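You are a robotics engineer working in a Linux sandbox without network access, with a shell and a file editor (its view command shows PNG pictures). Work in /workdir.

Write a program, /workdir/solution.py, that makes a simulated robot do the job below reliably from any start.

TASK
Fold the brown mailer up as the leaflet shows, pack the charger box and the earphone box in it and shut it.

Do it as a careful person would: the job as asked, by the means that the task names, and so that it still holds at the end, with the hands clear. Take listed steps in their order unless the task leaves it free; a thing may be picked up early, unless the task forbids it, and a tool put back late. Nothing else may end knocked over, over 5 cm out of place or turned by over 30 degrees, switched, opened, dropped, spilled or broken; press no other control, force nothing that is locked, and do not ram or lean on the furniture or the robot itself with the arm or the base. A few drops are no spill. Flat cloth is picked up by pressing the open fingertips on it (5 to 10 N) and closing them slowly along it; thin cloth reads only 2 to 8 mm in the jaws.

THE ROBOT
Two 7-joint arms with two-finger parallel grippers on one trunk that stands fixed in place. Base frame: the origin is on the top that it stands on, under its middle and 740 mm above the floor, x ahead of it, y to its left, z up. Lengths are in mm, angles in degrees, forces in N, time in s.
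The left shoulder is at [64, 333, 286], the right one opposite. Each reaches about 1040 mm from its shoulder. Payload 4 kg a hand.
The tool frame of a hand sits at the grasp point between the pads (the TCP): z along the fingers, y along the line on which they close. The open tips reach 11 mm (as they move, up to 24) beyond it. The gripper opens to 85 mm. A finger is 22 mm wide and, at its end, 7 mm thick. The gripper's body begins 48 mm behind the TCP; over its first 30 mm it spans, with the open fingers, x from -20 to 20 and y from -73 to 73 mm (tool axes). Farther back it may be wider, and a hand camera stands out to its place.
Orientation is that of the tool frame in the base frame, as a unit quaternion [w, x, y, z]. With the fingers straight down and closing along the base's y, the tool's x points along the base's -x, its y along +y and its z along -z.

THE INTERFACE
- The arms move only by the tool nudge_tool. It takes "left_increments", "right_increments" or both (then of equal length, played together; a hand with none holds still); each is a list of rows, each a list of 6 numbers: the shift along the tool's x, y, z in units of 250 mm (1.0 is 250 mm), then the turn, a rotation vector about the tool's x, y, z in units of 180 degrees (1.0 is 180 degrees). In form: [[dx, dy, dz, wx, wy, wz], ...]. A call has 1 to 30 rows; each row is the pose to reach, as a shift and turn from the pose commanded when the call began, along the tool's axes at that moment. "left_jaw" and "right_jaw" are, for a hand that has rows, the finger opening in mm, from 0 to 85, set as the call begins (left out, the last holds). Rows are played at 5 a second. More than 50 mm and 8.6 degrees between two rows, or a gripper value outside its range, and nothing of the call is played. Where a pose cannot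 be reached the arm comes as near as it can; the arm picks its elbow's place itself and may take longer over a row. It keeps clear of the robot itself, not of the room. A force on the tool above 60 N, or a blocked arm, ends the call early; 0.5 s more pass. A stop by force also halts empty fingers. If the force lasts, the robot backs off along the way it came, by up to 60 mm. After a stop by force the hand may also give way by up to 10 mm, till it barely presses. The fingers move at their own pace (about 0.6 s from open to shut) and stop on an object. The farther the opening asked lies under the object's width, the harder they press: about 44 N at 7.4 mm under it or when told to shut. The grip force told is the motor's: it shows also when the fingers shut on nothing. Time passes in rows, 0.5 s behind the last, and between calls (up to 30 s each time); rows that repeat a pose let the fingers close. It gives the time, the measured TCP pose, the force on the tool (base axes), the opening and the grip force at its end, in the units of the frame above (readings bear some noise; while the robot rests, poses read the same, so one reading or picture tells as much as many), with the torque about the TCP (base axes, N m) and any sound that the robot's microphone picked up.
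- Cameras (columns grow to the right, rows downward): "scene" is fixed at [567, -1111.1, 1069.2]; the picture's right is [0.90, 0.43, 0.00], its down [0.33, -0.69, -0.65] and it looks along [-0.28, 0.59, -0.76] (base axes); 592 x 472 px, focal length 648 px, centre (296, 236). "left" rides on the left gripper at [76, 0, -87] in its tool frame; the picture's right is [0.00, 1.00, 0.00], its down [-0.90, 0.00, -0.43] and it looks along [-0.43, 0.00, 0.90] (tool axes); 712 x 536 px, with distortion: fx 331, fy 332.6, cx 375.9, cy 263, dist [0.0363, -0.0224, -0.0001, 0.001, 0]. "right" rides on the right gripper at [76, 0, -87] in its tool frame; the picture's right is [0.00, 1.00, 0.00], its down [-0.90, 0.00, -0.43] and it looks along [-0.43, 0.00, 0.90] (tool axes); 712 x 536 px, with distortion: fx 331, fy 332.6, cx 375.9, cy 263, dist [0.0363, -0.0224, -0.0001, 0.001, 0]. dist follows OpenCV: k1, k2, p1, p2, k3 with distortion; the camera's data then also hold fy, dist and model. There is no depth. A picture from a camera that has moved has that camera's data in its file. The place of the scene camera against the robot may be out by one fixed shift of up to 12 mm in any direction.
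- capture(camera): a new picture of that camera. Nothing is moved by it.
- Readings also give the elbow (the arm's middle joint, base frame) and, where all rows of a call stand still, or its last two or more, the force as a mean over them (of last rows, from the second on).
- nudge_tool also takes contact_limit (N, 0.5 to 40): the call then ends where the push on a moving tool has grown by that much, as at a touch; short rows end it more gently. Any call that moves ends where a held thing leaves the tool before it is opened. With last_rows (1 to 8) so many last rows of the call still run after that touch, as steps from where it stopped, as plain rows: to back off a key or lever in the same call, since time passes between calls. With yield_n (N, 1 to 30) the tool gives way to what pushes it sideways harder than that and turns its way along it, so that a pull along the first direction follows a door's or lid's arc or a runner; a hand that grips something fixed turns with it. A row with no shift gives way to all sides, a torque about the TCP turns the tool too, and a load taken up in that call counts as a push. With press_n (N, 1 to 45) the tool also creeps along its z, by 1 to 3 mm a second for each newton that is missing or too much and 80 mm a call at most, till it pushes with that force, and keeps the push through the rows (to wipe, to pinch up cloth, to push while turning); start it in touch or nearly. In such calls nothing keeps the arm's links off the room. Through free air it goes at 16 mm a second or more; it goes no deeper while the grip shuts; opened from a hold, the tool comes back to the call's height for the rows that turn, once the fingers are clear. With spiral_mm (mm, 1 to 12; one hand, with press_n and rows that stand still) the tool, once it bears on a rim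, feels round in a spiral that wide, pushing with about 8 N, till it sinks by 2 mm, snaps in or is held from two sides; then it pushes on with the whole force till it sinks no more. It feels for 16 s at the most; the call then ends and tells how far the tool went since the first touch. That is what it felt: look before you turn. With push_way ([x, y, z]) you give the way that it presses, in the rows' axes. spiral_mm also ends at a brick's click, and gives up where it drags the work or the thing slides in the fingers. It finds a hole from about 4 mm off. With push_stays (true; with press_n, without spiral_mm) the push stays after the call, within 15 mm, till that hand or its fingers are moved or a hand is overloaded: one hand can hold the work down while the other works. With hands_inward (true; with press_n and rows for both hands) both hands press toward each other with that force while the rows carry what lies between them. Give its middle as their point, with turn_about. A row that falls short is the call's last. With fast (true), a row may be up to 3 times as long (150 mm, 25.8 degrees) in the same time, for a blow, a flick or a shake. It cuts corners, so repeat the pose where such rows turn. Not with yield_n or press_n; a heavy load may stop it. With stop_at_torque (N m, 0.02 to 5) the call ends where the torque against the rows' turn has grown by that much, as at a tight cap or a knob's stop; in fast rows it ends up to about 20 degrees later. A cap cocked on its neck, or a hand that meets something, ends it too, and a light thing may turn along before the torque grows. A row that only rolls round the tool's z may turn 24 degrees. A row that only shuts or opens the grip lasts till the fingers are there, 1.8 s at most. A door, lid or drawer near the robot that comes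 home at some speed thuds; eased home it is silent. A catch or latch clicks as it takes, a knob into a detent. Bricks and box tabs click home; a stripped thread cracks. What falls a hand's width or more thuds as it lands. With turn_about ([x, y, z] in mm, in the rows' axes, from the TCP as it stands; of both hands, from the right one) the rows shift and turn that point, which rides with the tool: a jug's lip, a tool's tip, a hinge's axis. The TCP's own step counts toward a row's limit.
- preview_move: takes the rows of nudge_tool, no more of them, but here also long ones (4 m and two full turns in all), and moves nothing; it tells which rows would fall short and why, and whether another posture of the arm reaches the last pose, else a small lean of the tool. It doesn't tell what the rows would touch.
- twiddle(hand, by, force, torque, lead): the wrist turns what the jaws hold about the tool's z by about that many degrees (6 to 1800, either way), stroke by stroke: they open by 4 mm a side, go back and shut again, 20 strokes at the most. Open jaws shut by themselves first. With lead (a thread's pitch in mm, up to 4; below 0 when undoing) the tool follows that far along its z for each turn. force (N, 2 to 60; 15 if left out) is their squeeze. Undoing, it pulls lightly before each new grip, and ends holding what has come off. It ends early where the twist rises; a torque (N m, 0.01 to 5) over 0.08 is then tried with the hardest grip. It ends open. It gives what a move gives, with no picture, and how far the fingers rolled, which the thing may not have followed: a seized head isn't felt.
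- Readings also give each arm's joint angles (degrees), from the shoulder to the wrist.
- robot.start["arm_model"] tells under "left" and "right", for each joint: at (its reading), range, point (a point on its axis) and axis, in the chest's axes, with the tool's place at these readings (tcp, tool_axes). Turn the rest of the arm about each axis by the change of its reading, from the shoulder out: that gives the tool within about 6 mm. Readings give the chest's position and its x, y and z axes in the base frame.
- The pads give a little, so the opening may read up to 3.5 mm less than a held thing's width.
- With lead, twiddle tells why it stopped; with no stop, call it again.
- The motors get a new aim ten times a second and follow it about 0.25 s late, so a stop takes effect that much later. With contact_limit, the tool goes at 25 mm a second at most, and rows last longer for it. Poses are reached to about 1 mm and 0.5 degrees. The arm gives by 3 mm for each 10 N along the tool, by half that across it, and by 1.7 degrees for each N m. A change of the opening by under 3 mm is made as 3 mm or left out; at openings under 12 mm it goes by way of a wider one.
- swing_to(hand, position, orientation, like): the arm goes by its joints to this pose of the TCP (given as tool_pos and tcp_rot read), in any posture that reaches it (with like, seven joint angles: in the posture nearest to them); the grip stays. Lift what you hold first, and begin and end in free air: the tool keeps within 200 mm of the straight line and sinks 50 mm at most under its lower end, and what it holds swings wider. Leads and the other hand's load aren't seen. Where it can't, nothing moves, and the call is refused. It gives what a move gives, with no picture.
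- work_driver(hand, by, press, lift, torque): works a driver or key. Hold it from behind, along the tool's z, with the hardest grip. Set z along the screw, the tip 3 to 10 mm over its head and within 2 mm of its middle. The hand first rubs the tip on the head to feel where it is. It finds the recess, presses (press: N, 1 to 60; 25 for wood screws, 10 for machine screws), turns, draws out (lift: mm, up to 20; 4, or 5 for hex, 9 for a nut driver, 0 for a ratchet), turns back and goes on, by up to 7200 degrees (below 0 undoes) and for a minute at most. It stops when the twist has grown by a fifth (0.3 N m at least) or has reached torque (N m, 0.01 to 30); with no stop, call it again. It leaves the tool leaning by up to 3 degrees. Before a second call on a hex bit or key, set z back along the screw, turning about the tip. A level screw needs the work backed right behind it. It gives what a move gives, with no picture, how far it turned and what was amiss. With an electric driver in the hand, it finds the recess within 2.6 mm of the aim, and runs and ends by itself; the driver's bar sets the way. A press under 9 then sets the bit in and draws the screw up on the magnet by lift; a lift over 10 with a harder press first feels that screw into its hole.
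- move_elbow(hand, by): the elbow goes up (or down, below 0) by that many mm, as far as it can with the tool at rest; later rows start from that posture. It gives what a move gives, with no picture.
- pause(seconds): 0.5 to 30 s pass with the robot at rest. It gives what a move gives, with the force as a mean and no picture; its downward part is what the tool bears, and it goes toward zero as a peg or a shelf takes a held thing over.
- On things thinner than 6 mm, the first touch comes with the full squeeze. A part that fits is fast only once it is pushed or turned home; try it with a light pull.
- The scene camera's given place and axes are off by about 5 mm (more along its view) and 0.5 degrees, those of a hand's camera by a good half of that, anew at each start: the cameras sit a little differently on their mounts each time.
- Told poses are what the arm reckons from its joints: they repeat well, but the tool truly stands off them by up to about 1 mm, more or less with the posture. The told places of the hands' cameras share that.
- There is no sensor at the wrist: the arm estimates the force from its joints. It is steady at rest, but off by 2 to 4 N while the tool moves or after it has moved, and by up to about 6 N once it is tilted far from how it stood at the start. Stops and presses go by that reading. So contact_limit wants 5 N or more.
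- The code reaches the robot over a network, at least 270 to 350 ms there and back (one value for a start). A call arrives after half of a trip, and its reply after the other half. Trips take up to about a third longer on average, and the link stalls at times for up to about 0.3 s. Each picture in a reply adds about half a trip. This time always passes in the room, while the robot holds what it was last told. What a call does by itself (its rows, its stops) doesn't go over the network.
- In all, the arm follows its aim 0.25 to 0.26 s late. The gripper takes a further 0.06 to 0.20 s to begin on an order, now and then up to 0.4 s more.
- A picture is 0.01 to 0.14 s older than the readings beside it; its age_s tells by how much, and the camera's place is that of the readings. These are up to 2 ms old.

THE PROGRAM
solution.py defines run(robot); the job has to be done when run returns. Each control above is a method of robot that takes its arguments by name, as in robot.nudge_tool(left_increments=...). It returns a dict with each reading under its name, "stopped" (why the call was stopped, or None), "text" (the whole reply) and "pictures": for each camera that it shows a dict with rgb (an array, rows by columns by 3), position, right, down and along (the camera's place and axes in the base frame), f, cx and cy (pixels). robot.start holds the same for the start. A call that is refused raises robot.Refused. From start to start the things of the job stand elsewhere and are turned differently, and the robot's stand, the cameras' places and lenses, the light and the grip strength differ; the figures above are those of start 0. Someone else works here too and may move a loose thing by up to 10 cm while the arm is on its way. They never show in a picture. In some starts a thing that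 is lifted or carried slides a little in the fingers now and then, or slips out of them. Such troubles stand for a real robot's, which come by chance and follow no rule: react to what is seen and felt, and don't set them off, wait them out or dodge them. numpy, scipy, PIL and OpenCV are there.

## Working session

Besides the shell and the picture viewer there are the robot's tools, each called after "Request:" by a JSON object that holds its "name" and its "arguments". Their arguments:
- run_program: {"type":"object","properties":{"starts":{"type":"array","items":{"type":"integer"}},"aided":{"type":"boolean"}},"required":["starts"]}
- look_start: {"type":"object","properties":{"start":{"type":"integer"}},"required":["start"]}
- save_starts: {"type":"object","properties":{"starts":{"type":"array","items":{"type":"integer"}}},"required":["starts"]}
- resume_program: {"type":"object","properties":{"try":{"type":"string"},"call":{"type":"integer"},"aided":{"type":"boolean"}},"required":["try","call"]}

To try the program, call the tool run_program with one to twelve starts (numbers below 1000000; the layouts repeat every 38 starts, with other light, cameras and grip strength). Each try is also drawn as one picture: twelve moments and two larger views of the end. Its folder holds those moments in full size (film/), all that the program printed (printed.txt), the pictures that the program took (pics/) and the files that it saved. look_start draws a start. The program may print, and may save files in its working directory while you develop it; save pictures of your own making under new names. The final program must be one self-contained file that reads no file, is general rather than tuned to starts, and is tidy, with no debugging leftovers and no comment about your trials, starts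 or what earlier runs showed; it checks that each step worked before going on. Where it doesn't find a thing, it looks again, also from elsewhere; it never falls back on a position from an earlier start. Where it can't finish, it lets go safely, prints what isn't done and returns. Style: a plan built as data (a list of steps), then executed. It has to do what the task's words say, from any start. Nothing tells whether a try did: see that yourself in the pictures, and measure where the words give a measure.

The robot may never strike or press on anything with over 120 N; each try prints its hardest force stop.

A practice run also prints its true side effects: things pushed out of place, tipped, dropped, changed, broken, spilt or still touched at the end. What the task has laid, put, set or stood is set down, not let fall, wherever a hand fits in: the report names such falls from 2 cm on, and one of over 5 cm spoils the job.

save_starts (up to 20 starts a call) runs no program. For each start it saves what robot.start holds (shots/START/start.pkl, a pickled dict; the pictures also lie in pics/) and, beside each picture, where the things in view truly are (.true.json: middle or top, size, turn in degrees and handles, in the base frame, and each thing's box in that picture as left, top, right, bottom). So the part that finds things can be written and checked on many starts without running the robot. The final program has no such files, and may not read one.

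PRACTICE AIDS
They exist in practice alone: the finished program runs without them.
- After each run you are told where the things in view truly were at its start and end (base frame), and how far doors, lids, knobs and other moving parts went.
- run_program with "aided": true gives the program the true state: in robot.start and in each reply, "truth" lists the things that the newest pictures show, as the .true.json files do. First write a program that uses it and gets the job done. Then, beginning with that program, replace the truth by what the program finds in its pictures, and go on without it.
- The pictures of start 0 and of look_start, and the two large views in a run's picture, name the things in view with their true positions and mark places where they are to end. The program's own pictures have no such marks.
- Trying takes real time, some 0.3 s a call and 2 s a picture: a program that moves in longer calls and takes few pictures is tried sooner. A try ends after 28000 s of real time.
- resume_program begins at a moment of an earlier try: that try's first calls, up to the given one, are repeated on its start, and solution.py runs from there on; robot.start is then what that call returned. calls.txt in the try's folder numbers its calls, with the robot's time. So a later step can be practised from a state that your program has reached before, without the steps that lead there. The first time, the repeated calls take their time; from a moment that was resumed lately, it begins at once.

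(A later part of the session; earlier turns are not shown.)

```bash
cd /workdir; sed -n 1,330p src/p6_job.py
```

```text
# ---------------------------------------------------------------- doing the job

SHOVE_FORCE = 16.0
MOST_LAG = 28.0             # an arm that is held farther from its aim counts as blocked
ASIDE = {hand: posture(hand, pose(150, 700 * SIGN[hand], 300, 0))[0] for hand in HANDS}


class Hands:
    """Moves the hands about the scene and holds the mailer."""

    def __init__(self, robot):
        self.arms, self.scene = Arms(robot), Scene()
        self.held = None    # the hand that holds the mailer, and its pose in the mailer's frame
        self.anchor = None  # where that hand took hold

    def holds(self, hand):
        return self.held is not None and self.held[0] == hand

    def body(self, hand):
        return posture(hand, self.arms.told[hand])[0]

    def route(self, hand, goal, load=None):
        return plan_route(self.scene, hand, self.arms.told[hand], goal, self.body(OTHER[hand]), load)

    def follow(self, hand, route):
        """Play a route; a long swing round the arm's base is made in parts."""
        swing = np.abs(way_from_base(hand, route) - way_from_base(hand, self.arms.told[hand]))
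        parts = swing // (swing.max() / (swing.max() // 65 + 1) + 1)
        for part in np.split(route, np.flatnonzero(np.diff(parts)) + 1):
            stopped = self.arms.play({hand: part})
            if not stopped:
                self.arms.raise_elbow(hand)
            if stopped or norm((self.arms.told[hand] - part[-1])[:3]) > 10:
                raise Halt(f"the {hand} hand didn't get through: {stopped or 'it fell short'}")

    def make_room(self, hand, poses, always=False):
        """Take this hand out of the way of those poses of the other hand."""
        other = posture(OTHER[hand], np.reshape(poses, (-1, 7)))[0]
        if not always and mutual_gap(other, self.body(hand)).min() > 45:
            return
        rests = rest_poses(self.scene, hand, self.arms.told[hand])
        balls, room, _ = self.scene.reach(hand, rests)
        apart = mutual_gap(balls[:, None], other).min(-1)
        merit = (3 * np.minimum(room, 30) + 6 * np.minimum(apart, 35) + np.minimum(apart, 200 if always else 90)
                 - 0.1 * norm((rests - self.arms.told[hand])[:, :4]))
        for index in [k for k in np.argsort(-merit) if room[k] > 5][:5]:
            route = self.route(hand, rests[index])
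            if route is not None:
                return self.follow(hand, route)

    def travel(self, hand, goal, load=None):
        """Go through free air; the other hand makes room if it is free to."""
        other, route, gap = OTHER[hand], None, 0
        if not self.holds(other):
            route = plan_route(self.scene, hand, self.arms.told[hand], goal, ASIDE[other], load)
            wanted = np.reshape(goal if route is None else route, (-1, 7))
            self.make_room(other, wanted)
            gap = mutual_gap(posture(hand, wanted)[0], self.body(other)).min()
        if route is None or gap < 40:
            detour = self.route(hand, goal, load)
            route = route if detour is None and gap > ARMS_APART else detour
        if route is None:
            raise Halt(f"there is no clear way for the {hand} hand")
        self.follow(hand, route)

    def at(self, poses):
        return placed(self.scene.mailer, poses)

    def way_in(self, hold):
        """The poses that lead down to a hold; a pinch comes over its panel's edge."""
        if backs(hold):
            return np.array([drawn_back(shifted(hold, y=14), 70), shifted(hold, y=14), hold])
        if not pinches(hold):
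            return np.array([drawn_back(hold, 80), drawn_back(hold, 8)])
        name = "front wall" if hold[Y] < 0 else "flap"
        out, z = underside(self.scene.folds[name], 58)
        out *= np.sign(hold[Y])
        edge = shifted(drawn_back(hold, max(z - 8 - hold[Z], 1)), y=out)
        return np.array([drawn_back(edge, 42), edge, hold])

    def press(self, hand, force, touch=None):
        """Bear down from the pose of first touch till the force is there.  Returns the force."""
        touch = self.arms.told[hand] if touch is None else touch
        free, depth = self.arms.force(hand), force / 4
        for _ in range(6):
            stopped = self.arms.move(hand, pressing(hand, touch, depth), 3)
            borne, slack = (self.arms.force(hand) - free)[2], MOST_LAG - norm(self.arms.lag(hand))
            if stopped:
                depth -= 3
            elif borne > 0.87 * force or slack < 3 or depth > force + 8:
                break
            else:
                depth += min(depth * (force / max(borne, 1) - 1), force / 4, slack)
        return borne

    def take_hold(self, hand, hold):
        if self.holds(hand) and norm(self.held[1] - hold) < 1:
            return
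        self.let_go()
        way = self.at(self.way_in(hold))
        self.make_room(OTHER[hand], way)
        self.travel(hand, way[0])
        self.held, self.anchor = (hand, hold), unwound(hand, self.at(hold))
        self.arms.move(hand, way[1:], 15)
        if backs(hold):
            good = True
        elif pinches(hold):
            self.arms.move(hand, with_jaw(way[-1], 0))
            good = 0.5 < self.arms.gap(hand) < 8
            if good and hold[Y] < 0:
                self.scene.folds = {**self.scene.folds, "front wall": 90}
        else:
            good = self.press(hand, HOLD_FORCE, self.at(hold)) > HOLD_FORCE / 2
        if not good:
            raise Halt(f"the {hand} hand didn't get hold of the mailer")

    def let_go(self):
        if self.held is None:
            return
        (hand, hold), self.held = self.held, None
        here = self.arms.told[hand]
        if pinches(hold):
            self.arms.move(hand, with_jaw(here, hold[JAW]))
        self.arms.move(hand, self.by_anchor(hold, self.way_in(hold)[::-1]), 20)

    def by_anchor(self, hold, poses):
        """Poses in the mailer's frame, counted from where that hold was taken."""
        return self.at(poses) + self.anchor - self.at(hold)

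    def drag(self, hand, grip, places):
        self.take_hold(hand, grip)
        path = with_jaw(placed(places, grip), 0)
        self.make_room(OTHER[hand], path, self.arms.told[OTHER[hand]][Z] < 280)
        stopped = self.arms.move(hand, path)
        self.anchor = with_jaw(self.arms.told[hand], grip[JAW])
        turn = self.anchor[YAW] - grip[YAW]
        self.scene.mailer = np.r_[self.anchor[:2] - turned(grip, turn), turn]
        if stopped:
            raise Halt(f"the mailer didn't come along: {stopped}")

    def shove(self, stroke):
        """Press on the flat blank and slide; it follows about half the way.  Returns the hand."""
        starts = self.at(SHOVERS)
        paths = np.array([shifted(starts, *(share * stroke[:2])) for share in np.linspace(0, 1, 5)])
        rooms = np.array([np.minimum(self.scene.reach(hand, paths)[1].min(0), 70) for hand in HANDS])
        index, choice = np.unravel_index((rooms - norm(starts[:, LEAN_X:JAW])).argmax(), rooms.shape)
        hand, start = HANDS[index], starts[choice]
        self.let_go()
        self.make_room(OTHER[hand], paths[:, choice])
        self.travel(hand, shifted(start, z=60))
        self.arms.move(hand, shifted(start, z=6), 15)
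        self.press(hand, SHOVE_FORCE, start)
        self.arms.move(hand, shifted(self.arms.told[hand], *stroke[:2]), 10)
        self.arms.move(hand, shifted(self.arms.told[hand], z=100), 25)
        self.scene.mailer = self.scene.mailer + stroke / 2
        return hand

    def lift_edge(self, hand, stroke):
        """Bear on a panel's edge, lift it and draw off.  Returns what went wrong, or None."""
        keys, toward = self.at(stroke.keys), self.scene.mailer[2] + stroke.toward
        way = stack(cos(toward), sin(toward), 0)
        stopped = self.arms.push(hand, keys, way, stroke.bears)
        beyond = (self.arms.told[hand] - keys[-1])[:3] @ way
        log('   edge beyond %.1f' % beyond, self.arms.told[hand][:3] - keys[-1][:3])
        self.arms.move(hand, shifted(self.arms.told[hand], *(-(30 + beyond) * way)), 10)
        self.arms.settle(hand)
        return stopped or ("the card's edge slipped off the fingers" if beyond > 18 else None)

    def make_up(self, hand, keys):
        """Push on till the hand is truly at the last key.  Returns what went wrong, or None."""
        way = (keys[-1] - keys[-2])[:3] / norm((keys[-1] - keys[-2])[:3])
        holder, hold = self.held
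        for _ in range(3):
            given = (self.arms.measured(holder) - self.anchor) * (hold[JAW] <= GRIP_OPENING)
            short = (keys[-1] + given - self.arms.measured(hand))[:3] @ way
            log('   short %.1f' % short)
            if short > 16:
                return "the card didn't give way"
            if short < 0.7 or self.arms.move(hand, shifted(self.arms.told[hand], *(short * way)), 8):
                break
        return None

    def strike(self, hand, strokes):
        tilt = 0.0
        for stroke in strokes:
            if stroke.unless and self.scene.folds[stroke.unless[0]] > stroke.unless[1]:
                continue
            if stroke.tilt != tilt:
                tilt, (holder, hold) = stroke.tilt, self.held
                self.arms.move(holder, with_jaw(self.by_anchor(hold, tilted(hold, tilt)), 0), 4, 2)
            if stroke.bears:
                trouble = self.lift_edge(hand, stroke)
            else:
                trouble = self.arms.move(hand, self.at(stroke.keys), stroke.step)
            if stroke.exact and not trouble:
                trouble = self.make_up(hand, self.at(stroke.keys))
            if trouble:
                here = self.arms.told[hand]
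                self.arms.move(hand, drawn_back(here, max(strokes[-1].keys[-1, Z] - here[Z], 60)), 15)
                raise Halt(trouble)
            if stroke.presses:
                self.press(hand, stroke.presses)
            if stroke.dwell:
                self.arms.wait(stroke.dwell)


# The left hand's poses for a first look round, clear of whatever the room may hold.
SURVEY = [pose(330, 170, 400, -90, jaw=85), pose(360, 170, 470, 0, 25, 180, 85),
          pose(320, 170, 440, 0, 20, 0, 85), pose(300, 200, 470, 90, jaw=85)]
SOUND = 0.45                # a fit of the mailer is trusted once this share of its edges is found


class Watch(Hands):
    """Finds the things and keeps the scene up to date."""

    def __init__(self, robot):
        super().__init__(robot)
        self.eyes = Eyes(self.arms)

    def look(self, *cameras):
        return self.eyes.developed(self.eyes.capture(*cameras), self.scene)

    def free_hand(self, point):
        return min(HANDS, key=lambda hand: 9999 * self.holds(hand) + norm(SHOULDER[hand][:2] - point[:2]))

    def view_from(self, hand, targets, unlike=()):
        """Take a hand to where its camera sees these groups of points.  Returns its pose."""
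        told = self.arms.told
        for goal in plan_views(self.scene, hand, told[hand], self.body(OTHER[hand]), targets, unlike)[:5]:
            if norm(goal - told[hand]) < 1:
                break
            route = self.route(hand, goal)
            if route is not None:
                with suppress(Halt):    # a look from short of the goal is still a look
                    self.follow(hand, route)
                break
        return told[hand].copy()

    def card_marks(self, names=PANELS):
        shapes = outlines(self.scene.folds)
        points = np.concatenate([along_sides(shapes[name], 14)[0] for name in names])
        return to_base(self.scene.mailer, points[::len(points) // 70 + 1])

    def look_round(self):
        """Find the table, the leaflet and the blank from high up.  Returns the views."""
        arms, scene, eyes = self.arms, self.scene, self.eyes
        views = eyes.views_of(arms.robot.start)
        for count, stance in enumerate(SURVEY):
            arms.play({hand: arms.path(hand, [
                with_jaw(shifted(arms.told[hand], z=max(330 - arms.told[hand][Z], 0)), 85),
                stance * [1, SIGN[hand], 1, SIGN[hand], 1, 1, 1]]) for hand in HANDS})
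            for hand in HANDS:
                arms.raise_elbow(hand)
            views += eyes.capture(*CAMERAS)
            if count:
                eyes.balance(views)
                table = find_table(eyes.developed(views, scene))
                if table is not None:
                    scene.table, scene.leaflet = find_leaflet(views, table)
                if scene.leaflet is not None:
                    scene.mailer = find_card(eyes.developed(views, scene), FLAT, (250, 0), 620,
                                             np.arange(0, 360, 5.0))
                if scene.mailer is not None:
                    return views
        raise Halt("the table, the leaflet and the flat mailer weren't all found")

    def survey(self):
        """Find everything, and learn from close views of the blank how the cameras sit."""
        scene, views = self.scene, self.look_round()
        for hand in sorted(HANDS, key=lambda hand: SIGN[hand] * scene.mailer[1]):
            first = self.view_from(hand, [self.card_marks()])
            views += self.look(hand)
            self.view_from(hand, [self.card_marks()], [first])
            views += self.look(hand)
            if SIGN[hand] * scene.mailer[1] <= 0:
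                with suppress(Halt):
                    self.make_room(hand, pose(*scene.mailer[:2], 150, 0), always=True)
        fit = align(views, MAILER, np.r_[scene.mailer, np.zeros(len(PANELS))],
                    np.r_[10, 10, 4, np.zeros(len(PANELS))], (14, 9, 6, 4, 3, 3), CAMERAS)
        scene.mailer = fit.state[:3]
        log('calibrated', scene.mailer, fit.doubt[:3], round(fit.share(), 2), self.eyes.flaws)
        for name in reversed(BOXES):
            if not self.spot_box(views, name, np.array([200, 0]), 800):
                self.seek_box(name, scene.mailer)

    def see_mailer(self, views, guesses=({},)):
        """Bring the mailer's place and folds up to date, if the fit is sound.  Returns the fit."""
        scene = self.scene
        fit = read_card(views, scene.mailer, scene.folds, guesses)
        poor = lambda: len(fit.met) > 60 and fit.share() < 0.6
        if poor() and scene.folds["back wall"] > 20:        # the lid may have sunk or risen
            name = "lid" if scene.folds["right outer wall"] > 78 else "back wall"
            fit = max(fit, *(read_card(views, scene.mailer, {**scene.folds, name: scene.folds[name] + by},
                                       guesses) for by in (-22, -11, 11)), key=Fit.score)
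        if poor():                                          # the mailer may have been moved
            place = find_card(views, folds_of(fit), scene.mailer, 160,
                              scene.mailer[2] + np.arange(-50, 51, 5.0))
            if place is not None:
                fit = max(fit, read_card(views, place, scene.folds, guesses), key=Fit.score)
        if fit.share() > SOUND:
            scene.mailer, scene.folds = fit.state[:3], folds_of(fit)
        return fit

    def confirm(self, views, tolerance):
        """Make sure that the mailer still lies about where it was last seen."""
        expected = self.scene.mailer
        fit = self.see_mailer(views)
        if fit.score() < -10 or norm((self.scene.mailer - expected) * [1, 1, 2]) > tolerance:
            raise Halt("the mailer has been moved")

    def inspect(self, hand, names=(), guesses=({},)):
        """Look at those panels, from elsewhere if need be, till their folds are known."""
        views, stances = [], []
        for _ in range(3):
            targets = [self.card_marks(names or PANELS), self.card_marks()]
            stances.append(self.view_from(hand, targets, stances))
            views += self.look(hand) if views else self.look("scene", hand)
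            fit = self.see_mailer(views, guesses)
            if fit.share() > SOUND + 0.1 and fit.doubt[:2].max() < 1.2 and fit.lead > 8:
                return
        if fit.share() <= SOUND:
            raise Halt("the mailer wasn't found where it should be")

    def spot_box(self, views, name, centre, reach):
        """Look for a box on the table in these views.  Returns whether it was found."""
        scene = self.scene

        def allowed(places):
```

```bash
cd /workdir; sed -n 331,640p src/p6_job.py; cat dev/mk.sh dev/na.py dev/h.py
```

```text
            spots = places * [1, 1, 0]
            return np.min([scene.inset(spots), scene.room_gap(spots) - 20]
                          + [scene.box_gap(spots, other) - 15 for other in scene.boxes if other != name]
                          + [box_gap(to_local(scene.mailer, spots), -TRAY, TRAY)], 0) > 0
        place = find_box(views, name, centre, reach, allowed)
        if place is not None:
            scene.boxes[name] = place
        return place is not None

    def spot_packed(self, views, name):
        """Look for a box in the tray in these views.  Returns whether it lies there."""
        place = find_packed(views, name, self.scene.mailer, self.scene.packed.values())
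        if place is not None:
            self.scene.packed[name] = place
        return place is not None

    def seek_box(self, name, near):
        """Look for a box all over the table, beginning near that place."""
        scene = self.scene
        scene.boxes.pop(name, None)
        spots = to_base(scene.table, lattice(TABLE - 140, (5, 3), 0))
        spots = spots[(scene.room_gap(spots) > 40) & (spots[:, 0] > -60) & (norm(spots) < 900)]
        for spot in [near * [1, 1, 0], *spots[np.argsort(norm(spots[:, :2] - near[:2]))]]:
            hand = self.free_hand(spot)
            self.view_from(hand, [spot + lattice((110, 110), (5, 5), 10)])
            views = self.look("scene", hand)
            hide_card(views, scene)
            if self.spot_box(views, name, spot, 340) or (
                    scene.folds["back wall"] > 60 and self.spot_packed(views, name)):
                return
        raise Halt(f"the {name} wasn't found")


ATTEMPTS = 5


class Job(Watch):
    """Carries out the steps, checks each and tries again where one has failed."""

    def __init__(self, robot):
        super().__init__(robot)
        self.costs = {}         # for each step, what each place of the grid would cost
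        self.carried = None     # the hand that carries a box, its name, the grip, where it lay
        self.attempts = 0       # how often the step at hand has been worked

    def grip_box(self, hand, name, grip):
        """Take a box from the table and lift it."""
        scene, expected = self.scene, self.scene.boxes[name]
        self.travel(hand, shifted(placed(expected, grip), z=70))
        sought = not self.spot_box(self.look(hand), name, expected, 170)
        if sought:
            self.seek_box(name, expected)
        change = scene.boxes.get(name, expected + 99) - expected
        change[2] = wrap(2 * change[2]) / 2
        if norm(change) > 15:
            raise Halt(f"the {name} has been moved")
        down = placed(expected + change, grip)
        above = shifted(down, z=70)
        if sought:
            self.travel(hand, above)
        self.carried = hand, name, grip, expected + change
        del scene.boxes[name]
        stopped = self.arms.move(hand, [above, shifted(down, z=25), down], 12)
        if not stopped and self.arms.lag(hand)[Z] > -5:
            self.arms.move(hand, with_jaw(down, 0))
        if self.has_box():
            self.arms.move(hand, with_jaw(above, 0), 15)
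        if not self.has_box():
            self.arms.move(hand, [with_jaw(self.arms.told[hand], BOX_OPENING), above], 20)
            raise Halt(f"the {hand} hand didn't get hold of the {name}")

    def has_box(self):
        hand, name = self.carried[:2]
        return self.arms.told[hand][JAW] == 0 and abs(self.arms.gap(hand) - BOXES[name][1] + 1) < 4.5

    def carry(self, goal):
        """Take the box there and see how it sits in the fingers.  Returns the grip and views."""
        hand, name, grip, home = self.carried
        self.travel(hand, with_jaw(goal, 0), load_of(name, grip))
        if not self.has_box():
            raise Halt(f"the {hand} hand has lost the {name}")
        views, shape = self.look(hand), Held(name, self.arms.measured(hand))
        fit = max((align(views, shape, grip + [along, 0, 0, 0, lean, 0, 0], np.array([5, 1, 4, 1, 8, 1, 0]),
                         (9, 6, 4, 3, 2)) for along in (0, -10, 10) for lean in (0, -12, 12)),
                  key=Fit.score)
        log('   in hand', fit.state - grip, fit.doubt, round(fit.share(), 2))
        if fit.share() > 0.5:
            grip = np.where(np.abs(fit.state - grip) > 2.5 * fit.doubt + 0.5, fit.state, grip)
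        self.carried = hand, name, grip, home
        axes, origin = shape.frame(grip)
        hide(views, lattice(BOXES[name][:2] / 2 - 6, (9, 5), 10) @ axes + origin, 14)
        return grip, views

    def set_down(self, place):
        hand, name, grip, _ = self.carried
        grip, _ = self.carry(shifted(placed(place, grip * LEVEL), z=45))
        down = with_jaw(placed(place, grip * LEVEL), 0)
        if self.arms.move(hand, [shifted(down, z=12), down], 8) and not self.has_box():
            raise Halt(f"the {hand} hand has lost the {name}")
        self.arms.move(hand, with_jaw(self.arms.told[hand], BOX_OPENING))
        self.carried, self.scene.boxes[name] = None, place
        self.arms.move(hand, with_jaw(shifted(down, z=70), BOX_OPENING), 25)

    def can_carry(self, hand, name, taken, grip, goal):
        """Whether there is a way through the air to a box lying so, and with it to that pose."""
        others = replace(self.scene, boxes={k: v for k, v in self.scene.boxes.items() if k != name})
        up = unwound(hand, shifted(placed(taken, grip), z=70))
        legs = (self.arms.told[hand], up, None), (up, with_jaw(goal, 0), load_of(name, grip))
        return all(plan_route(others, hand, a, b, ASIDE[OTHER[hand]], load) is not None
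                   for a, b, load in legs)

    def park(self, name, choices):
        """Move a box by the first of these choices for which there is a way through the air."""
        self.let_go()
        for hand, grip, place in choices:
            over = shifted(placed(place, grip * LEVEL), z=45)
            if self.can_carry(hand, name, self.scene.boxes[name], grip, over):
                log('   parks', name, hand, grip, place)
                self.grip_box(hand, name, grip)
                return self.set_down(place)

    def clear(self, ground, steps):
        """Move the boxes that lie on that ground, or where they can't be taken for packing."""
        scene = self.scene
        for name in list(scene.boxes):
            ease = max(packing_room(scene, hand, name).max() for hand in HANDS)
            if scene.box_gap(ground, name).min() < 22 or ease < ENOUGH:
                needed = np.r_[ground, ground_needed(scene, steps, self.costs)]
                self.park(name, plan_parking(scene, name, needed))

    def cramped(self, step):
        return step.rooms(self.scene, self.scene.mailer[None])[0] < ENOUGH

    def make_ready(self, step, later):
        """Bring the mailer to where there is room for the step, and clear the ground for it."""
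        scene, steps = self.scene, [step, *later]
        if handles(scene.folds) and self.cramped(step):
            costs = self.costs[step.name]
            if isinstance(step, Pack):
                costs = costs + cost_of(step.rooms(scene, GRID))
            legs = plan_drag(scene, costs)
            self.clear(trail(scene.folds, np.concatenate([leg[2] for leg in legs])), steps)
            for hand, grip, places in legs:
                log('   drag', hand, grip, places[-1])
                self.drag(hand, grip, places)
                if scene.folds["front wall"] > 40:
                    self.see_mailer(self.look("scene", hand))
                else:
                    self.let_go()       # the flap pushes the blank off as it springs back
                    self.inspect(hand)
        for _ in range(0 if handles(scene.folds) else 4):
            stroke = plan_shove(scene, step)[1]
            if stroke.any():
                log('   shove', stroke)
                self.clear(trail(scene.folds, between(scene.mailer, scene.mailer + stroke)), steps)
                self.inspect(self.shove(stroke))
            if not stroke.any() or not self.cramped(step):
                break
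        if isinstance(step, Fold):
            self.clear(footprint(step, scene.mailer) if handles(scene.folds)
                       else ground_needed(scene, steps, self.costs), steps)

    def fold(self, step):
        scene = self.scene
        room, index, way, take = best_ways(scene, step, scene.mailer[None], self.held)[0]
        hand, strokes, hold = HANDS[int(index)], step.ways[int(way)], step.holds[int(take)]
        log(' room %.1f' % room, hand, 'hold', hold, 'way', strokes[1].keys[0])
        if room < -8:
            raise Halt("there is no room for the hands")
        step.awkward[int(way)] += 6         # should it come to another attempt, vary it
        step.awkward[:, int(take)] += 12
        self.take_hold(OTHER[hand], hold)
        self.travel(hand, self.at(strokes[0].keys[0]))
        self.confirm(self.look(*CAMERAS), 10)
        log(' work')
        self.attempts += 1
        self.strike(hand, strokes)
        scene.mailer = scene.mailer + np.r_[turned(np.array([0, -step.slides / 2]), scene.mailer[2]), 0]
        self.check(step, hand)

    def check(self, step, hand):
        """See how far the step's panels have got."""
        guesses = [{name: step.before[name] + share * (angle - step.before[name])
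                    for name, angle in step.sets.items()} for share in (1, 0.75, 0.5, 0.25, 0)]
        self.scene.folds = {**self.scene.folds, **step.sets}
        self.inspect(hand, list(step.goal), [*guesses, *step.mishaps])

    def choose_grip(self, step):
        """The hand and grip for packing a box.  If there is none, the box is brought nearer."""
        scene, name = self.scene, step.name
        in_tray = step.in_tray(scene, scene.mailer[None])[0]
        rooms = np.minimum(in_tray[:, None], [packing_room(scene, hand, name) for hand in HANDS])
        log(' room', rooms.ravel())
        for best in np.argsort(-rooms, None)[:5]:
            index, end, choice = np.unravel_index(best, rooms.shape)
            hand, grip, taken = HANDS[index], step.grips[choice], scene.boxes[name] + [0, 0, 180 * end]
            if rooms.flat[best] > -4 and self.can_carry(
                    hand, name, taken, grip, self.at(step.strokes(grip)[0].keys[0])):
                scene.boxes[name] = taken
                return hand, grip
        packer = HANDS[in_tray.max(-1).argmax()]
        self.park(name, plan_parking(scene, name, footprint(step, scene.mailer), packer))
        raise Halt(f"the {name} couldn't be taken where it lay")

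    def pack(self, step):
        scene, name = self.scene, step.name
        self.let_go()
        hand, meant = self.choose_grip(step)
        self.grip_box(hand, name, meant)
        grip, views = self.carry(self.at(step.strokes(meant)[0].keys[0]))
        if (np.abs(grip - meant) > [10, 9, 7, 9, 9, 9, 9]).any():
            raise Halt(f"the {name} has slid in the fingers")
        self.confirm(views + self.look("scene"), 25)
        log(' work')
        self.attempts += 1
        self.strike(hand, step.strokes(grip))
        self.carried = None
        self.view_from(hand, [to_base(scene.mailer, lattice((70, 40), (8, 5), 24)), self.card_marks()])
        views = self.look("scene", hand)
        self.see_mailer(views)
        hide_card(views, scene)
        if not self.spot_packed(views, name):
            self.seek_box(name, scene.mailer)

    def recover(self, step):
        """After a mishap: free the hands, and see again where everything is."""
        self.let_go()
        if self.carried and self.has_box():
            self.set_down(self.carried[3])
        if self.carried:
            (hand, name, *_), self.carried = self.carried, None
            self.seek_box(name, self.arms.told[hand][:3])
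        hand = min(HANDS, key=lambda hand: norm(self.arms.told[hand][:2] - self.scene.mailer[:2]))
        if isinstance(step, Fold) and self.attempts:
            self.check(step, hand)
        else:
            self.inspect(hand)

    def reached(self, step):
        """Whether the step is done; after two attempts the least that will do is enough."""
        if isinstance(step, Pack):
            return step.name in self.scene.packed
        return all(self.scene.folds[name] >= (good if self.attempts < 2 else least)
                   for name, (least, good) in step.goal.items())

    def renewed(self, step):
        """The step, made again if a failed attempt has left its panels elsewhere."""
        if step.anew:
            folds = {**step.before, **{name: self.scene.folds[name] for name in step.sets}}
            if max(abs(folds[name] - step.before[name]) for name in step.sets) > 6:
                step = step.anew(folds)
                step.prepare(folds)
        return step

    def carry_out(self, step, later):
        self.attempts, trouble, reason = 0, None, "it didn't stay so"
        for _ in range(4 * ATTEMPTS):
            try:
                if trouble:
                    trouble = self.recover(step)
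                else:
                    step = self.renewed(step) if self.attempts else step
                    self.make_ready(step, later)
                    (self.pack if isinstance(step, Pack) else self.fold)(step)
            except Halt as mishap:
                trouble = reason = mishap
                log('HALT', mishap)
            if not trouble and self.reached(step):
                return
            if not trouble and self.attempts == ATTEMPTS:
                break
        raise Halt(reason)

    def withdraw(self):
        """Let go of everything and take both hands up and away."""
        for action in (self.let_go, lambda: self.carried and self.has_box() and self.set_down(self.carried[3]),
                       *(lambda hand=hand: self.step_back(hand) for hand in HANDS)):
            try:
                action()
            except Halt as trouble:
                print(f"While withdrawing: {trouble}.")

    def step_back(self, hand):
        if self.scene.mailer is not None and self.arms.told[hand][Z] < 200:
            self.make_room(hand, pose(*self.scene.mailer[:2], 150, 0), always=True)


def run(robot):
    job, steps = Job(robot), None
    try:
        job.survey()
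        steps = make_plan(job.scene)
        job.costs = outlook(replace(job.scene, boxes={}), steps)
        while steps:
            log('==', steps[0].name)
            job.carry_out(steps[0], steps[1:])
            steps.pop(0)
        print("The mailer is folded, packed and shut.")
    except (Halt, robot.Refused) as trouble:
        print(f"Stopped: {trouble}.  Not done:",
              ", ".join(step.name for step in steps) if steps else "the whole job")
    job.withdraw()
#!/bin/bash
cd /workdir; cat src/p1_robot.py src/p2_world.py src/p3_steps.py src/p4_planner.py $(ls src/p5_*.py 2>/dev/null) src/p6_job.py dev/log.py "$@" > solution.py; python3 -m py_compile solution.py
ASSIST=False

# ---- dev harness: logs vision against truth, substitutes truth where ASSIST says so
import pickle as _pk, traceback as _tb
ASSIST=globals().get('ASSIST',True)
REC={'caps':{},'calls':[]}
TN={'flap':'tuck flap','left wing':'left lid wing','right wing':'right lid wing'}
SHORT={n:SH.get(TN.get(n,n),n) for n in PANELS}
KNOWN={}
def truth_now():
    for x in SPY.truth or []: KNOWN[x['name']]=x
    if not SPY.truth: return None
    fresh={x['name'] for x in SPY.truth}
    m=KNOWN['brown mailer']
    return dict(mailer=np.array([*m['centre'][:2],m['yaw']],float),folds={n:KNOWN.get('brown mailer '+TN.get(n,n),{}).get('now',0.0) for n in PANELS},
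        fresh={n for n in PANELS if ('brown mailer '+TN.get(n,n)).replace(' floor','') in fresh}|(fresh&set(BOXES)),
        boxes={n:np.array([*KNOWN[n]['centre'][:2],KNOWN[n]['yaw'],KNOWN[n]['centre'][2],KNOWN[n]['tilt']],float) for n in BOXES if n in KNOWN})
def wrapm(cls,name,f):
    old=getattr(cls,name); setattr(cls,name,lambda self,*a,**k:f(old,self,*a,**k))
def _views(old,E,reply):
    vs=old(E,reply)
    for v in vs:
        v.id=(SPY.n,v.camera); REC['caps'][v.id]=dict(reading={k:x for k,x in E.arms.reading.items() if k not in('pictures','truth')},truth=truth_now()); REC['greys']=E.greys
    return vs
wrapm(Eyes,'views_of',_views)
def _rec(J,kind,views,**k):
    REC['calls'].append(dict(kind=kind,step=getattr(J,'now',''),views=[v.id for v in views],scene=_pk.loads(_pk.dumps(J.scene.__dict__)),flaws=dict(J.eyes.flaws),truth=truth_now(),**k)); REC['greys']=J.eyes.greys
    _pk.dump(REC,open('rec.pkl','wb'))
def _see(old,J,views,*a,**k):
    _rec(J,'see',views,args=a,kw=k); t=_time.process_time(); sc=J.scene
    try: fit=old(J,views,*a,**k)
    except Halt: raise
    except Exception:
        if not ASSIST: raise
        log(_tb.format_exc()); fit=None
    T=truth_now(); head='   see %s %.1fs %s'%([v.id[0] for v in views],_time.process_time()-t,fit and '%.2f n%d lead%d'%(fit.share(),len(fit.met),min(fit.lead,99)))
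    if T is None:
        log(head,sc.mailer,' '.join('%s=%d'%(SHORT[n],x) for n,x in sc.folds.items() if abs(x)>3)); return fit
    e=sc.mailer-T['mailer']; e[2]=wrap(e[2]); bad={n:(sc.folds[n],T['folds'][n]) for n in T['fresh']&set(PANELS) if abs(sc.folds[n]-T['folds'][n])>5}
    log(head,'err',e,' '.join('%s %d/%d'%(SHORT[n],*x) for n,x in bad.items()))
    if ASSIST:
        if fit is None or norm(e[:2])>4 or abs(e[2])>3: log('   SUBST place'); sc.mailer=sc.mailer-e
        sc.folds={**sc.folds,**{n:x[1] for n,x in bad.items()}}
        if fit is None: fit=Fit(np.r_[sc.mailer,list(sc.folds.values())],np.zeros(30),np.ones(99),99)
    return fit
wrapm(Watch,'see_mailer',_see)
_find_box=find_box
def find_box(views,name,centre,reach,allowed,rise=0.0):
    _rec(JOB,'box',views,name=name,centre=centre,reach=reach,rise=rise)
    p=_find_box(views,name,centre,reach,allowed); T=truth_now()
    if T and name in T['boxes']:
        b=T['boxes'][name]; e=None if p is None else np.r_[p[:2]-b[:2],wrap(2*(p[2]-b[2]))/2]
        log('   found',name,p,'err',e,'z,tilt',b[3:],'in mailer',to_local(T['mailer'],b[:3]*[1,1,0])[:2])
        there=name in T['fresh'] and norm(b[:2]-centre[:2])<reach and allowed(b[None,:3])[0]
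        if ASSIST and there and (e is None or norm(e[:2])>4 or abs(e[2])>5): log('   SUBST box'); p=b[:3].copy()
    else: log('   found',name,p,None if p is None or not rise else to_local(JOB.scene.mailer,p*[1,1,0]))
    return p
_find_packed=find_packed
def find_packed(views,name,mailer,others):
    _rec(JOB,'packed',views,name=name); T=truth_now()
    if T and name in T['boxes']: log('   truly',to_local(T['mailer'],T['boxes'][name][:3]*[1,1,0])[:2],T['boxes'][name][3:])
    return _find_packed(views,name,mailer,others)
def _carry(old,J,goal):
    g,views=old(J,goal); T=truth_now(); hand,name=J.carried[:2]; _rec(J,'held',views,hand=hand,name=name,grip=g,pose=J.arms.measured(hand))
    if T and name in T['boxes']:
        ax,og=Held(name,J.arms.measured(hand)).frame(g); b=T['boxes'][name]; log('   held err',og+ax[2]*BOXES[name][2]/2-b[[0,1,3]],'tilt',b[4])
    return g,views
wrapm(Job,'carry',_carry)
def _co(old,J,step,later):
    J.now=step.name; _pk.dump(dict(scene=J.scene.__dict__,flaws=J.eyes.flaws,greys=J.eyes.greys,held=J.held,anchor=J.anchor,told=J.arms.told,steps=[s.name for s in (step,*later)]),open('state_%d.pkl'%SPY.n,'wb'))
    if not hasattr(J,'dumped'): J.dumped=1; _pk.dump({k:np.float32(v) for k,v in J.costs.items()},open('costs.pkl','wb'))
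    log('   at call',SPY.n); old(J,step,later)
wrapm(Job,'carry_out',_co)
def _vf(old,J,h,*a):
    p=old(J,h,*a); log('   view',h,p); return p
wrapm(Watch,'view_from',_vf)
def _init(old,J,r):
    global JOB; JOB=J; old(J,r)
wrapm(Job,'__init__',_init)
_run=run
def run(robot):
    global SPY; SPY=Spy(robot)
    try: _run(SPY)
    except Exception: log(_tb.format_exc()); print(_tb.format_exc()[-600:])
    log('END',truth_now())
```

```bash
cd /workdir; ls -la --time-style=full-iso /tmp/dry | head -40; cat /tmp/bash_jobs.1000/1329342014da/stdout | tail; ps aux | grep fake | head -5; tail -8 /tmp/dry/10.txt; cat dev/log.py
```

```text
total 188
drwxr-xr-x  2 agent agent 4096 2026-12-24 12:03:46.319189222 +0000 .
drwxrwxrwt 13 root  root  4096 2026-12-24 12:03:25.331188337 +0000 ..
-rw-r--r--  1 agent agent 4278 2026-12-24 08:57:02.262716654 +0000 0.txt
-rw-r--r--  1 agent agent 5019 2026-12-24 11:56:15.831170221 +0000 1.txt
-rw-r--r--  1 agent agent  857 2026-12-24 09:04:44.610736155 +0000 10.txt
-rw-r--r--  1 agent agent 4352 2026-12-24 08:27:46.086642581 +0000 11.txt
-rw-r--r--  1 agent agent 4430 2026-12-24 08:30:01.102648276 +0000 12.txt
-rw-r--r--  1 agent agent 4988 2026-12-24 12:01:48.363184247 +0000 14.txt
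-rw-r--r--  1 agent agent 4976 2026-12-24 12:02:03.819184899 +0000 15.txt
-rw-r--r--  1 agent agent 4840 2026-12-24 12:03:46.179189216 +0000 16.txt
-rw-r--r--  1 agent agent    0 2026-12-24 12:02:03.911184903 +0000 17.txt
-rw-r--r--  1 agent agent 4549 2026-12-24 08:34:26.302659461 +0000 18.txt
-rw-r--r--  1 agent agent    0 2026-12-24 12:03:46.319189222 +0000 19.txt
-rw-r--r--  1 agent agent 4468 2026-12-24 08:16:38.102614407 +0000 2.txt
-rw-r--r--  1 agent agent 4406 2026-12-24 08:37:39.750667621 +0000 21.txt
-rw-r--r--  1 agent agent 4301 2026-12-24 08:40:18.094674299 +0000 24.txt
-rw-r--r--  1 agent agent 4436 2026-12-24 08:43:48.346683167 +0000 29.txt
-rw-r--r--  1 agent agent 4976 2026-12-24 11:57:01.775172159 +0000 3.txt
-rw-r--r--  1 agent agent 4474 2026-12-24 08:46:32.622690096 +0000 32.txt
-rw-r--r--  1 agent agent 4740 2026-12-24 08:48:43.202695604 +0000 34.txt
-rw-r--r--  1 agent agent 4410 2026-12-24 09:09:59.738749446 +0000 35.txt
-rw-r--r--  1 agent agent 4397 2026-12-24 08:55:03.218711632 +0000 37.txt
-rw-r--r--  1 agent agent 5037 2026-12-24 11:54:02.151164583 +0000 4.txt
-rw-r--r--  1 agent agent 4673 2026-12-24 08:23:16.394631206 +0000 5.txt
-rw-r--r--  1 agent agent 4490 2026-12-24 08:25:38.898637216 +0000 6.txt
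-rw-r--r--  1 agent agent 4934 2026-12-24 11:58:54.035176894 +0000 8.txt
-rw-r--r--  1 agent agent 4869 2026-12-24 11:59:44.047179003 +0000 9.txt
agent    12480  0.0  0.0   3660  2412 ?        S    11:53   0:00 xargs -P2 -I{} sh -c python3 /tmp/fake_dry.py {} blind > /tmp/dry/{}.txt 2>&1
agent    12527  0.0  0.1   5260  4204 ?        S    12:02   0:00 sh -c python3 /tmp/fake_dry.py 17 blind > /tmp/dry/17.txt 2>&1
agent    12615  0.0  0.1   5260  4252 ?        S    12:03   0:00 sh -c python3 /tmp/fake_dry.py 19 blind > /tmp/dry/19.txt 2>&1
  File "p6_job", line 428, in park
  File "p6_job", line 404, in set_down
  File "p6_job", line 391, in carry
  File "p6_job", line 391, in <genexpr>
  File "/workdir/dev/fake.py", line 126, in align
    def align(views,shape,guess,*a): return Fit(guess,guess*0,np.ones(1),np.zeros(1))
                                            ~~~^^^^^^^^^^^^^^^^^^^^^^^^^^^^^^^^^^^^^^
TypeError: Fit.__init__() takes 4 positional arguments but 5 were given

# ---- dev logging
import time as _time
np.set_printoptions(precision=1, suppress=True, linewidth=220)
LOG=open('log.txt','w')
PEND=[]
def log(*a):
    if PEND: print(PEND.pop(),file=LOG)
    print(*a,file=LOG,flush=True)
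_play=Arms.play
def _logged(self,paths,*a,**k):
    r=_play(self,paths,*a,**k)
    if "robot's body" in self.reading['text']:
        B={h:posture(h,self.measured(h))[0] for h in HANDS}; G=norm(B['left'][:,None]-B['right'])-RADII[:,None]-RADII
        log('   BODY mutual',G.min(),np.unravel_index(G.argmin(),G.shape),'stand',[stand_gap(B[h]) for h in HANDS],[(self.measured(h),np.array(self.reading[h+'_joint angles']),B[h][ELBOW]-self.reading[h+'_elbow']) for h in HANDS])
    if PEND:
        for h in paths:
            if norm(self.lag(h))>1.4: PEND[0]+=' lag%s'%np.round(self.lag(h),1)
        print(PEND.pop(),file=LOG,flush=True)
    return r
Arms.play=_logged
SH={'right inner wall':'Ri','right wall top':'Rt','right outer wall':'Ro','right front ear':'Rfe','right back ear':'Rbe','right lid wing':'Rw','left inner wall':'Li','left wall top':'Lt','left outer wall':'Lo','left front ear':'Lfe','left back ear':'Lbe','left lid wing':'Lw','front wall':'F','back wall':'B','lid':'Lid','tuck flap':'T'}
def tstr(r):
    out=[]
    for x in sorted(r.get('truth',[]) or [],key=lambda x:SH.get(x['name'][13:],'')):
        n=x['name']
        if n=='brown mailer': out.append('M%d,%d,%d y%d t%d'%(*x['centre'],x['yaw'],x['tilt']))
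        elif n[13:] in SH and abs(x['now'])>=1: out.append('%s=%d'%(SH[n[13:]],x['now']))
    return ' '.join(out)
class Spy:
    def __init__(s,r): s.r=r; s.start=r.start; s.Refused=r.Refused; s.n=0; s.truth=r.start.get('truth')
    def __getattr__(s,name):
        f=getattr(s.r,name)
        def call(**k):
            r=f(**k); s.n+=1
            if r.get('truth'): s.truth=r['truth']
            if name=='swing_to': log('   SWING',k['hand'],np.array(k['like']),'->',np.array(r[k['hand']+'_joint angles']),np.array(r[k['hand']+'_tool_pos'])-k['position'],r['time_s'],r['stopped'])
            if name in('nudge_tool','pause','move_elbow'):
                hs=[h for h in HANDS if h+'_increments' in k]
                fs=' '.join('%s[%d %d %d]'%(h[0],*r[h+'_contact_force']) for h in HANDS)
                extra=[l for l in r['text'].split('\n') if 'reach' in l or 'short' in l]
                if PEND: print(PEND.pop(),file=LOG,flush=True)
                PEND.append(' '.join(map(str,('  #%d %.0fs'%(s.n,r['time_s']),name[:5],''.join(h[0].upper()+str(len(k[h+'_increments']))+' g%.1f'%r[h+'_finger_gap'] for h in hs),fs,tstr(r),r['stopped'] or '',r.get('sound') or '',*extra))))
            return r
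        return call
```

```bash
cd /workdir; for k in 1 3 4 8 9 14 15 16; do echo "$k: $(grep -c 'The mailer is folded' /tmp/dry/$k.txt) $(grep 'HALT\|Stop\|!! room\|no route\|Error' /tmp/dry/$k.txt | head -3)"; done; ps aux | grep xargs | head -2; pkill -STOP -f fake_dry.py; renice -n 19 -p $(pgrep xargs) $(pgrep -f fake_dry.py) >/dev/null; pkill -CONT -f fake_dry.py; dev/mk.sh dev/na.py dev/h.py; cat dev/lg.sh
```

```text
1: 1 
3: 1 
4: 1 
8: 1 
9: 1 
14: 1 
15: 1 
16: 1 
agent    12480  0.0  0.0   3660  2412 ?        S    11:53   0:00 xargs -P2 -I{} sh -c python3 /tmp/fake_dry.py {} blind > /tmp/dry/{}.txt 2>&1
agent    12729  0.0  0.0   4320  2608 ?        S    12:04   0:00 grep xargs
#!/bin/bash
# compact log view: only changed hinge values
python3 - "$@" <<'P'
import sys,re
for f in sys.argv[1:]:
    print('#####',f); last={}
    for l in open(f'/workdir/runs/{f}/log.txt'):
        l=l.rstrip()
        if l.startswith('  #'):
            cur=dict(re.findall(r' (\w+)=(-?\d+)',l)); m=re.search(r'M-?\d+,\S+ y\S+ t\S+',l)
            l2=re.sub(r' \w+=-?\d+','',l)
            if m:
                if last.get('M')==m.group(0): l2=l2.replace(m.group(0),'')
                cur['M']=m.group(0)
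            ch=[f'{k}={v}' for k,v in cur.items() if k!='M' and abs(int(v)-int(last.get(k,0)))>=2]
            for k,v in cur.items():
                if k=='M' or f'{k}={v}' in ch: last[k]=v
            l=re.sub(' +',' ',l2.replace('nudge','').replace('; the commanded pose is now the measured one','')+' '+' '.join(ch))
        print(l[:230])
Pbash: renice: command not found
```

```bash
kill -- -$(cat /tmp/bash_jobs.1000/1329342014da/pid); sleep 1; pkill -f fake_dry.py; cd /workdir; tail -3 solution.py
```

```text
    try: _run(SPY)
    except Exception: log(_tb.format_exc()); print(_tb.format_exc()[-600:])
    log('END',truth_now())
```

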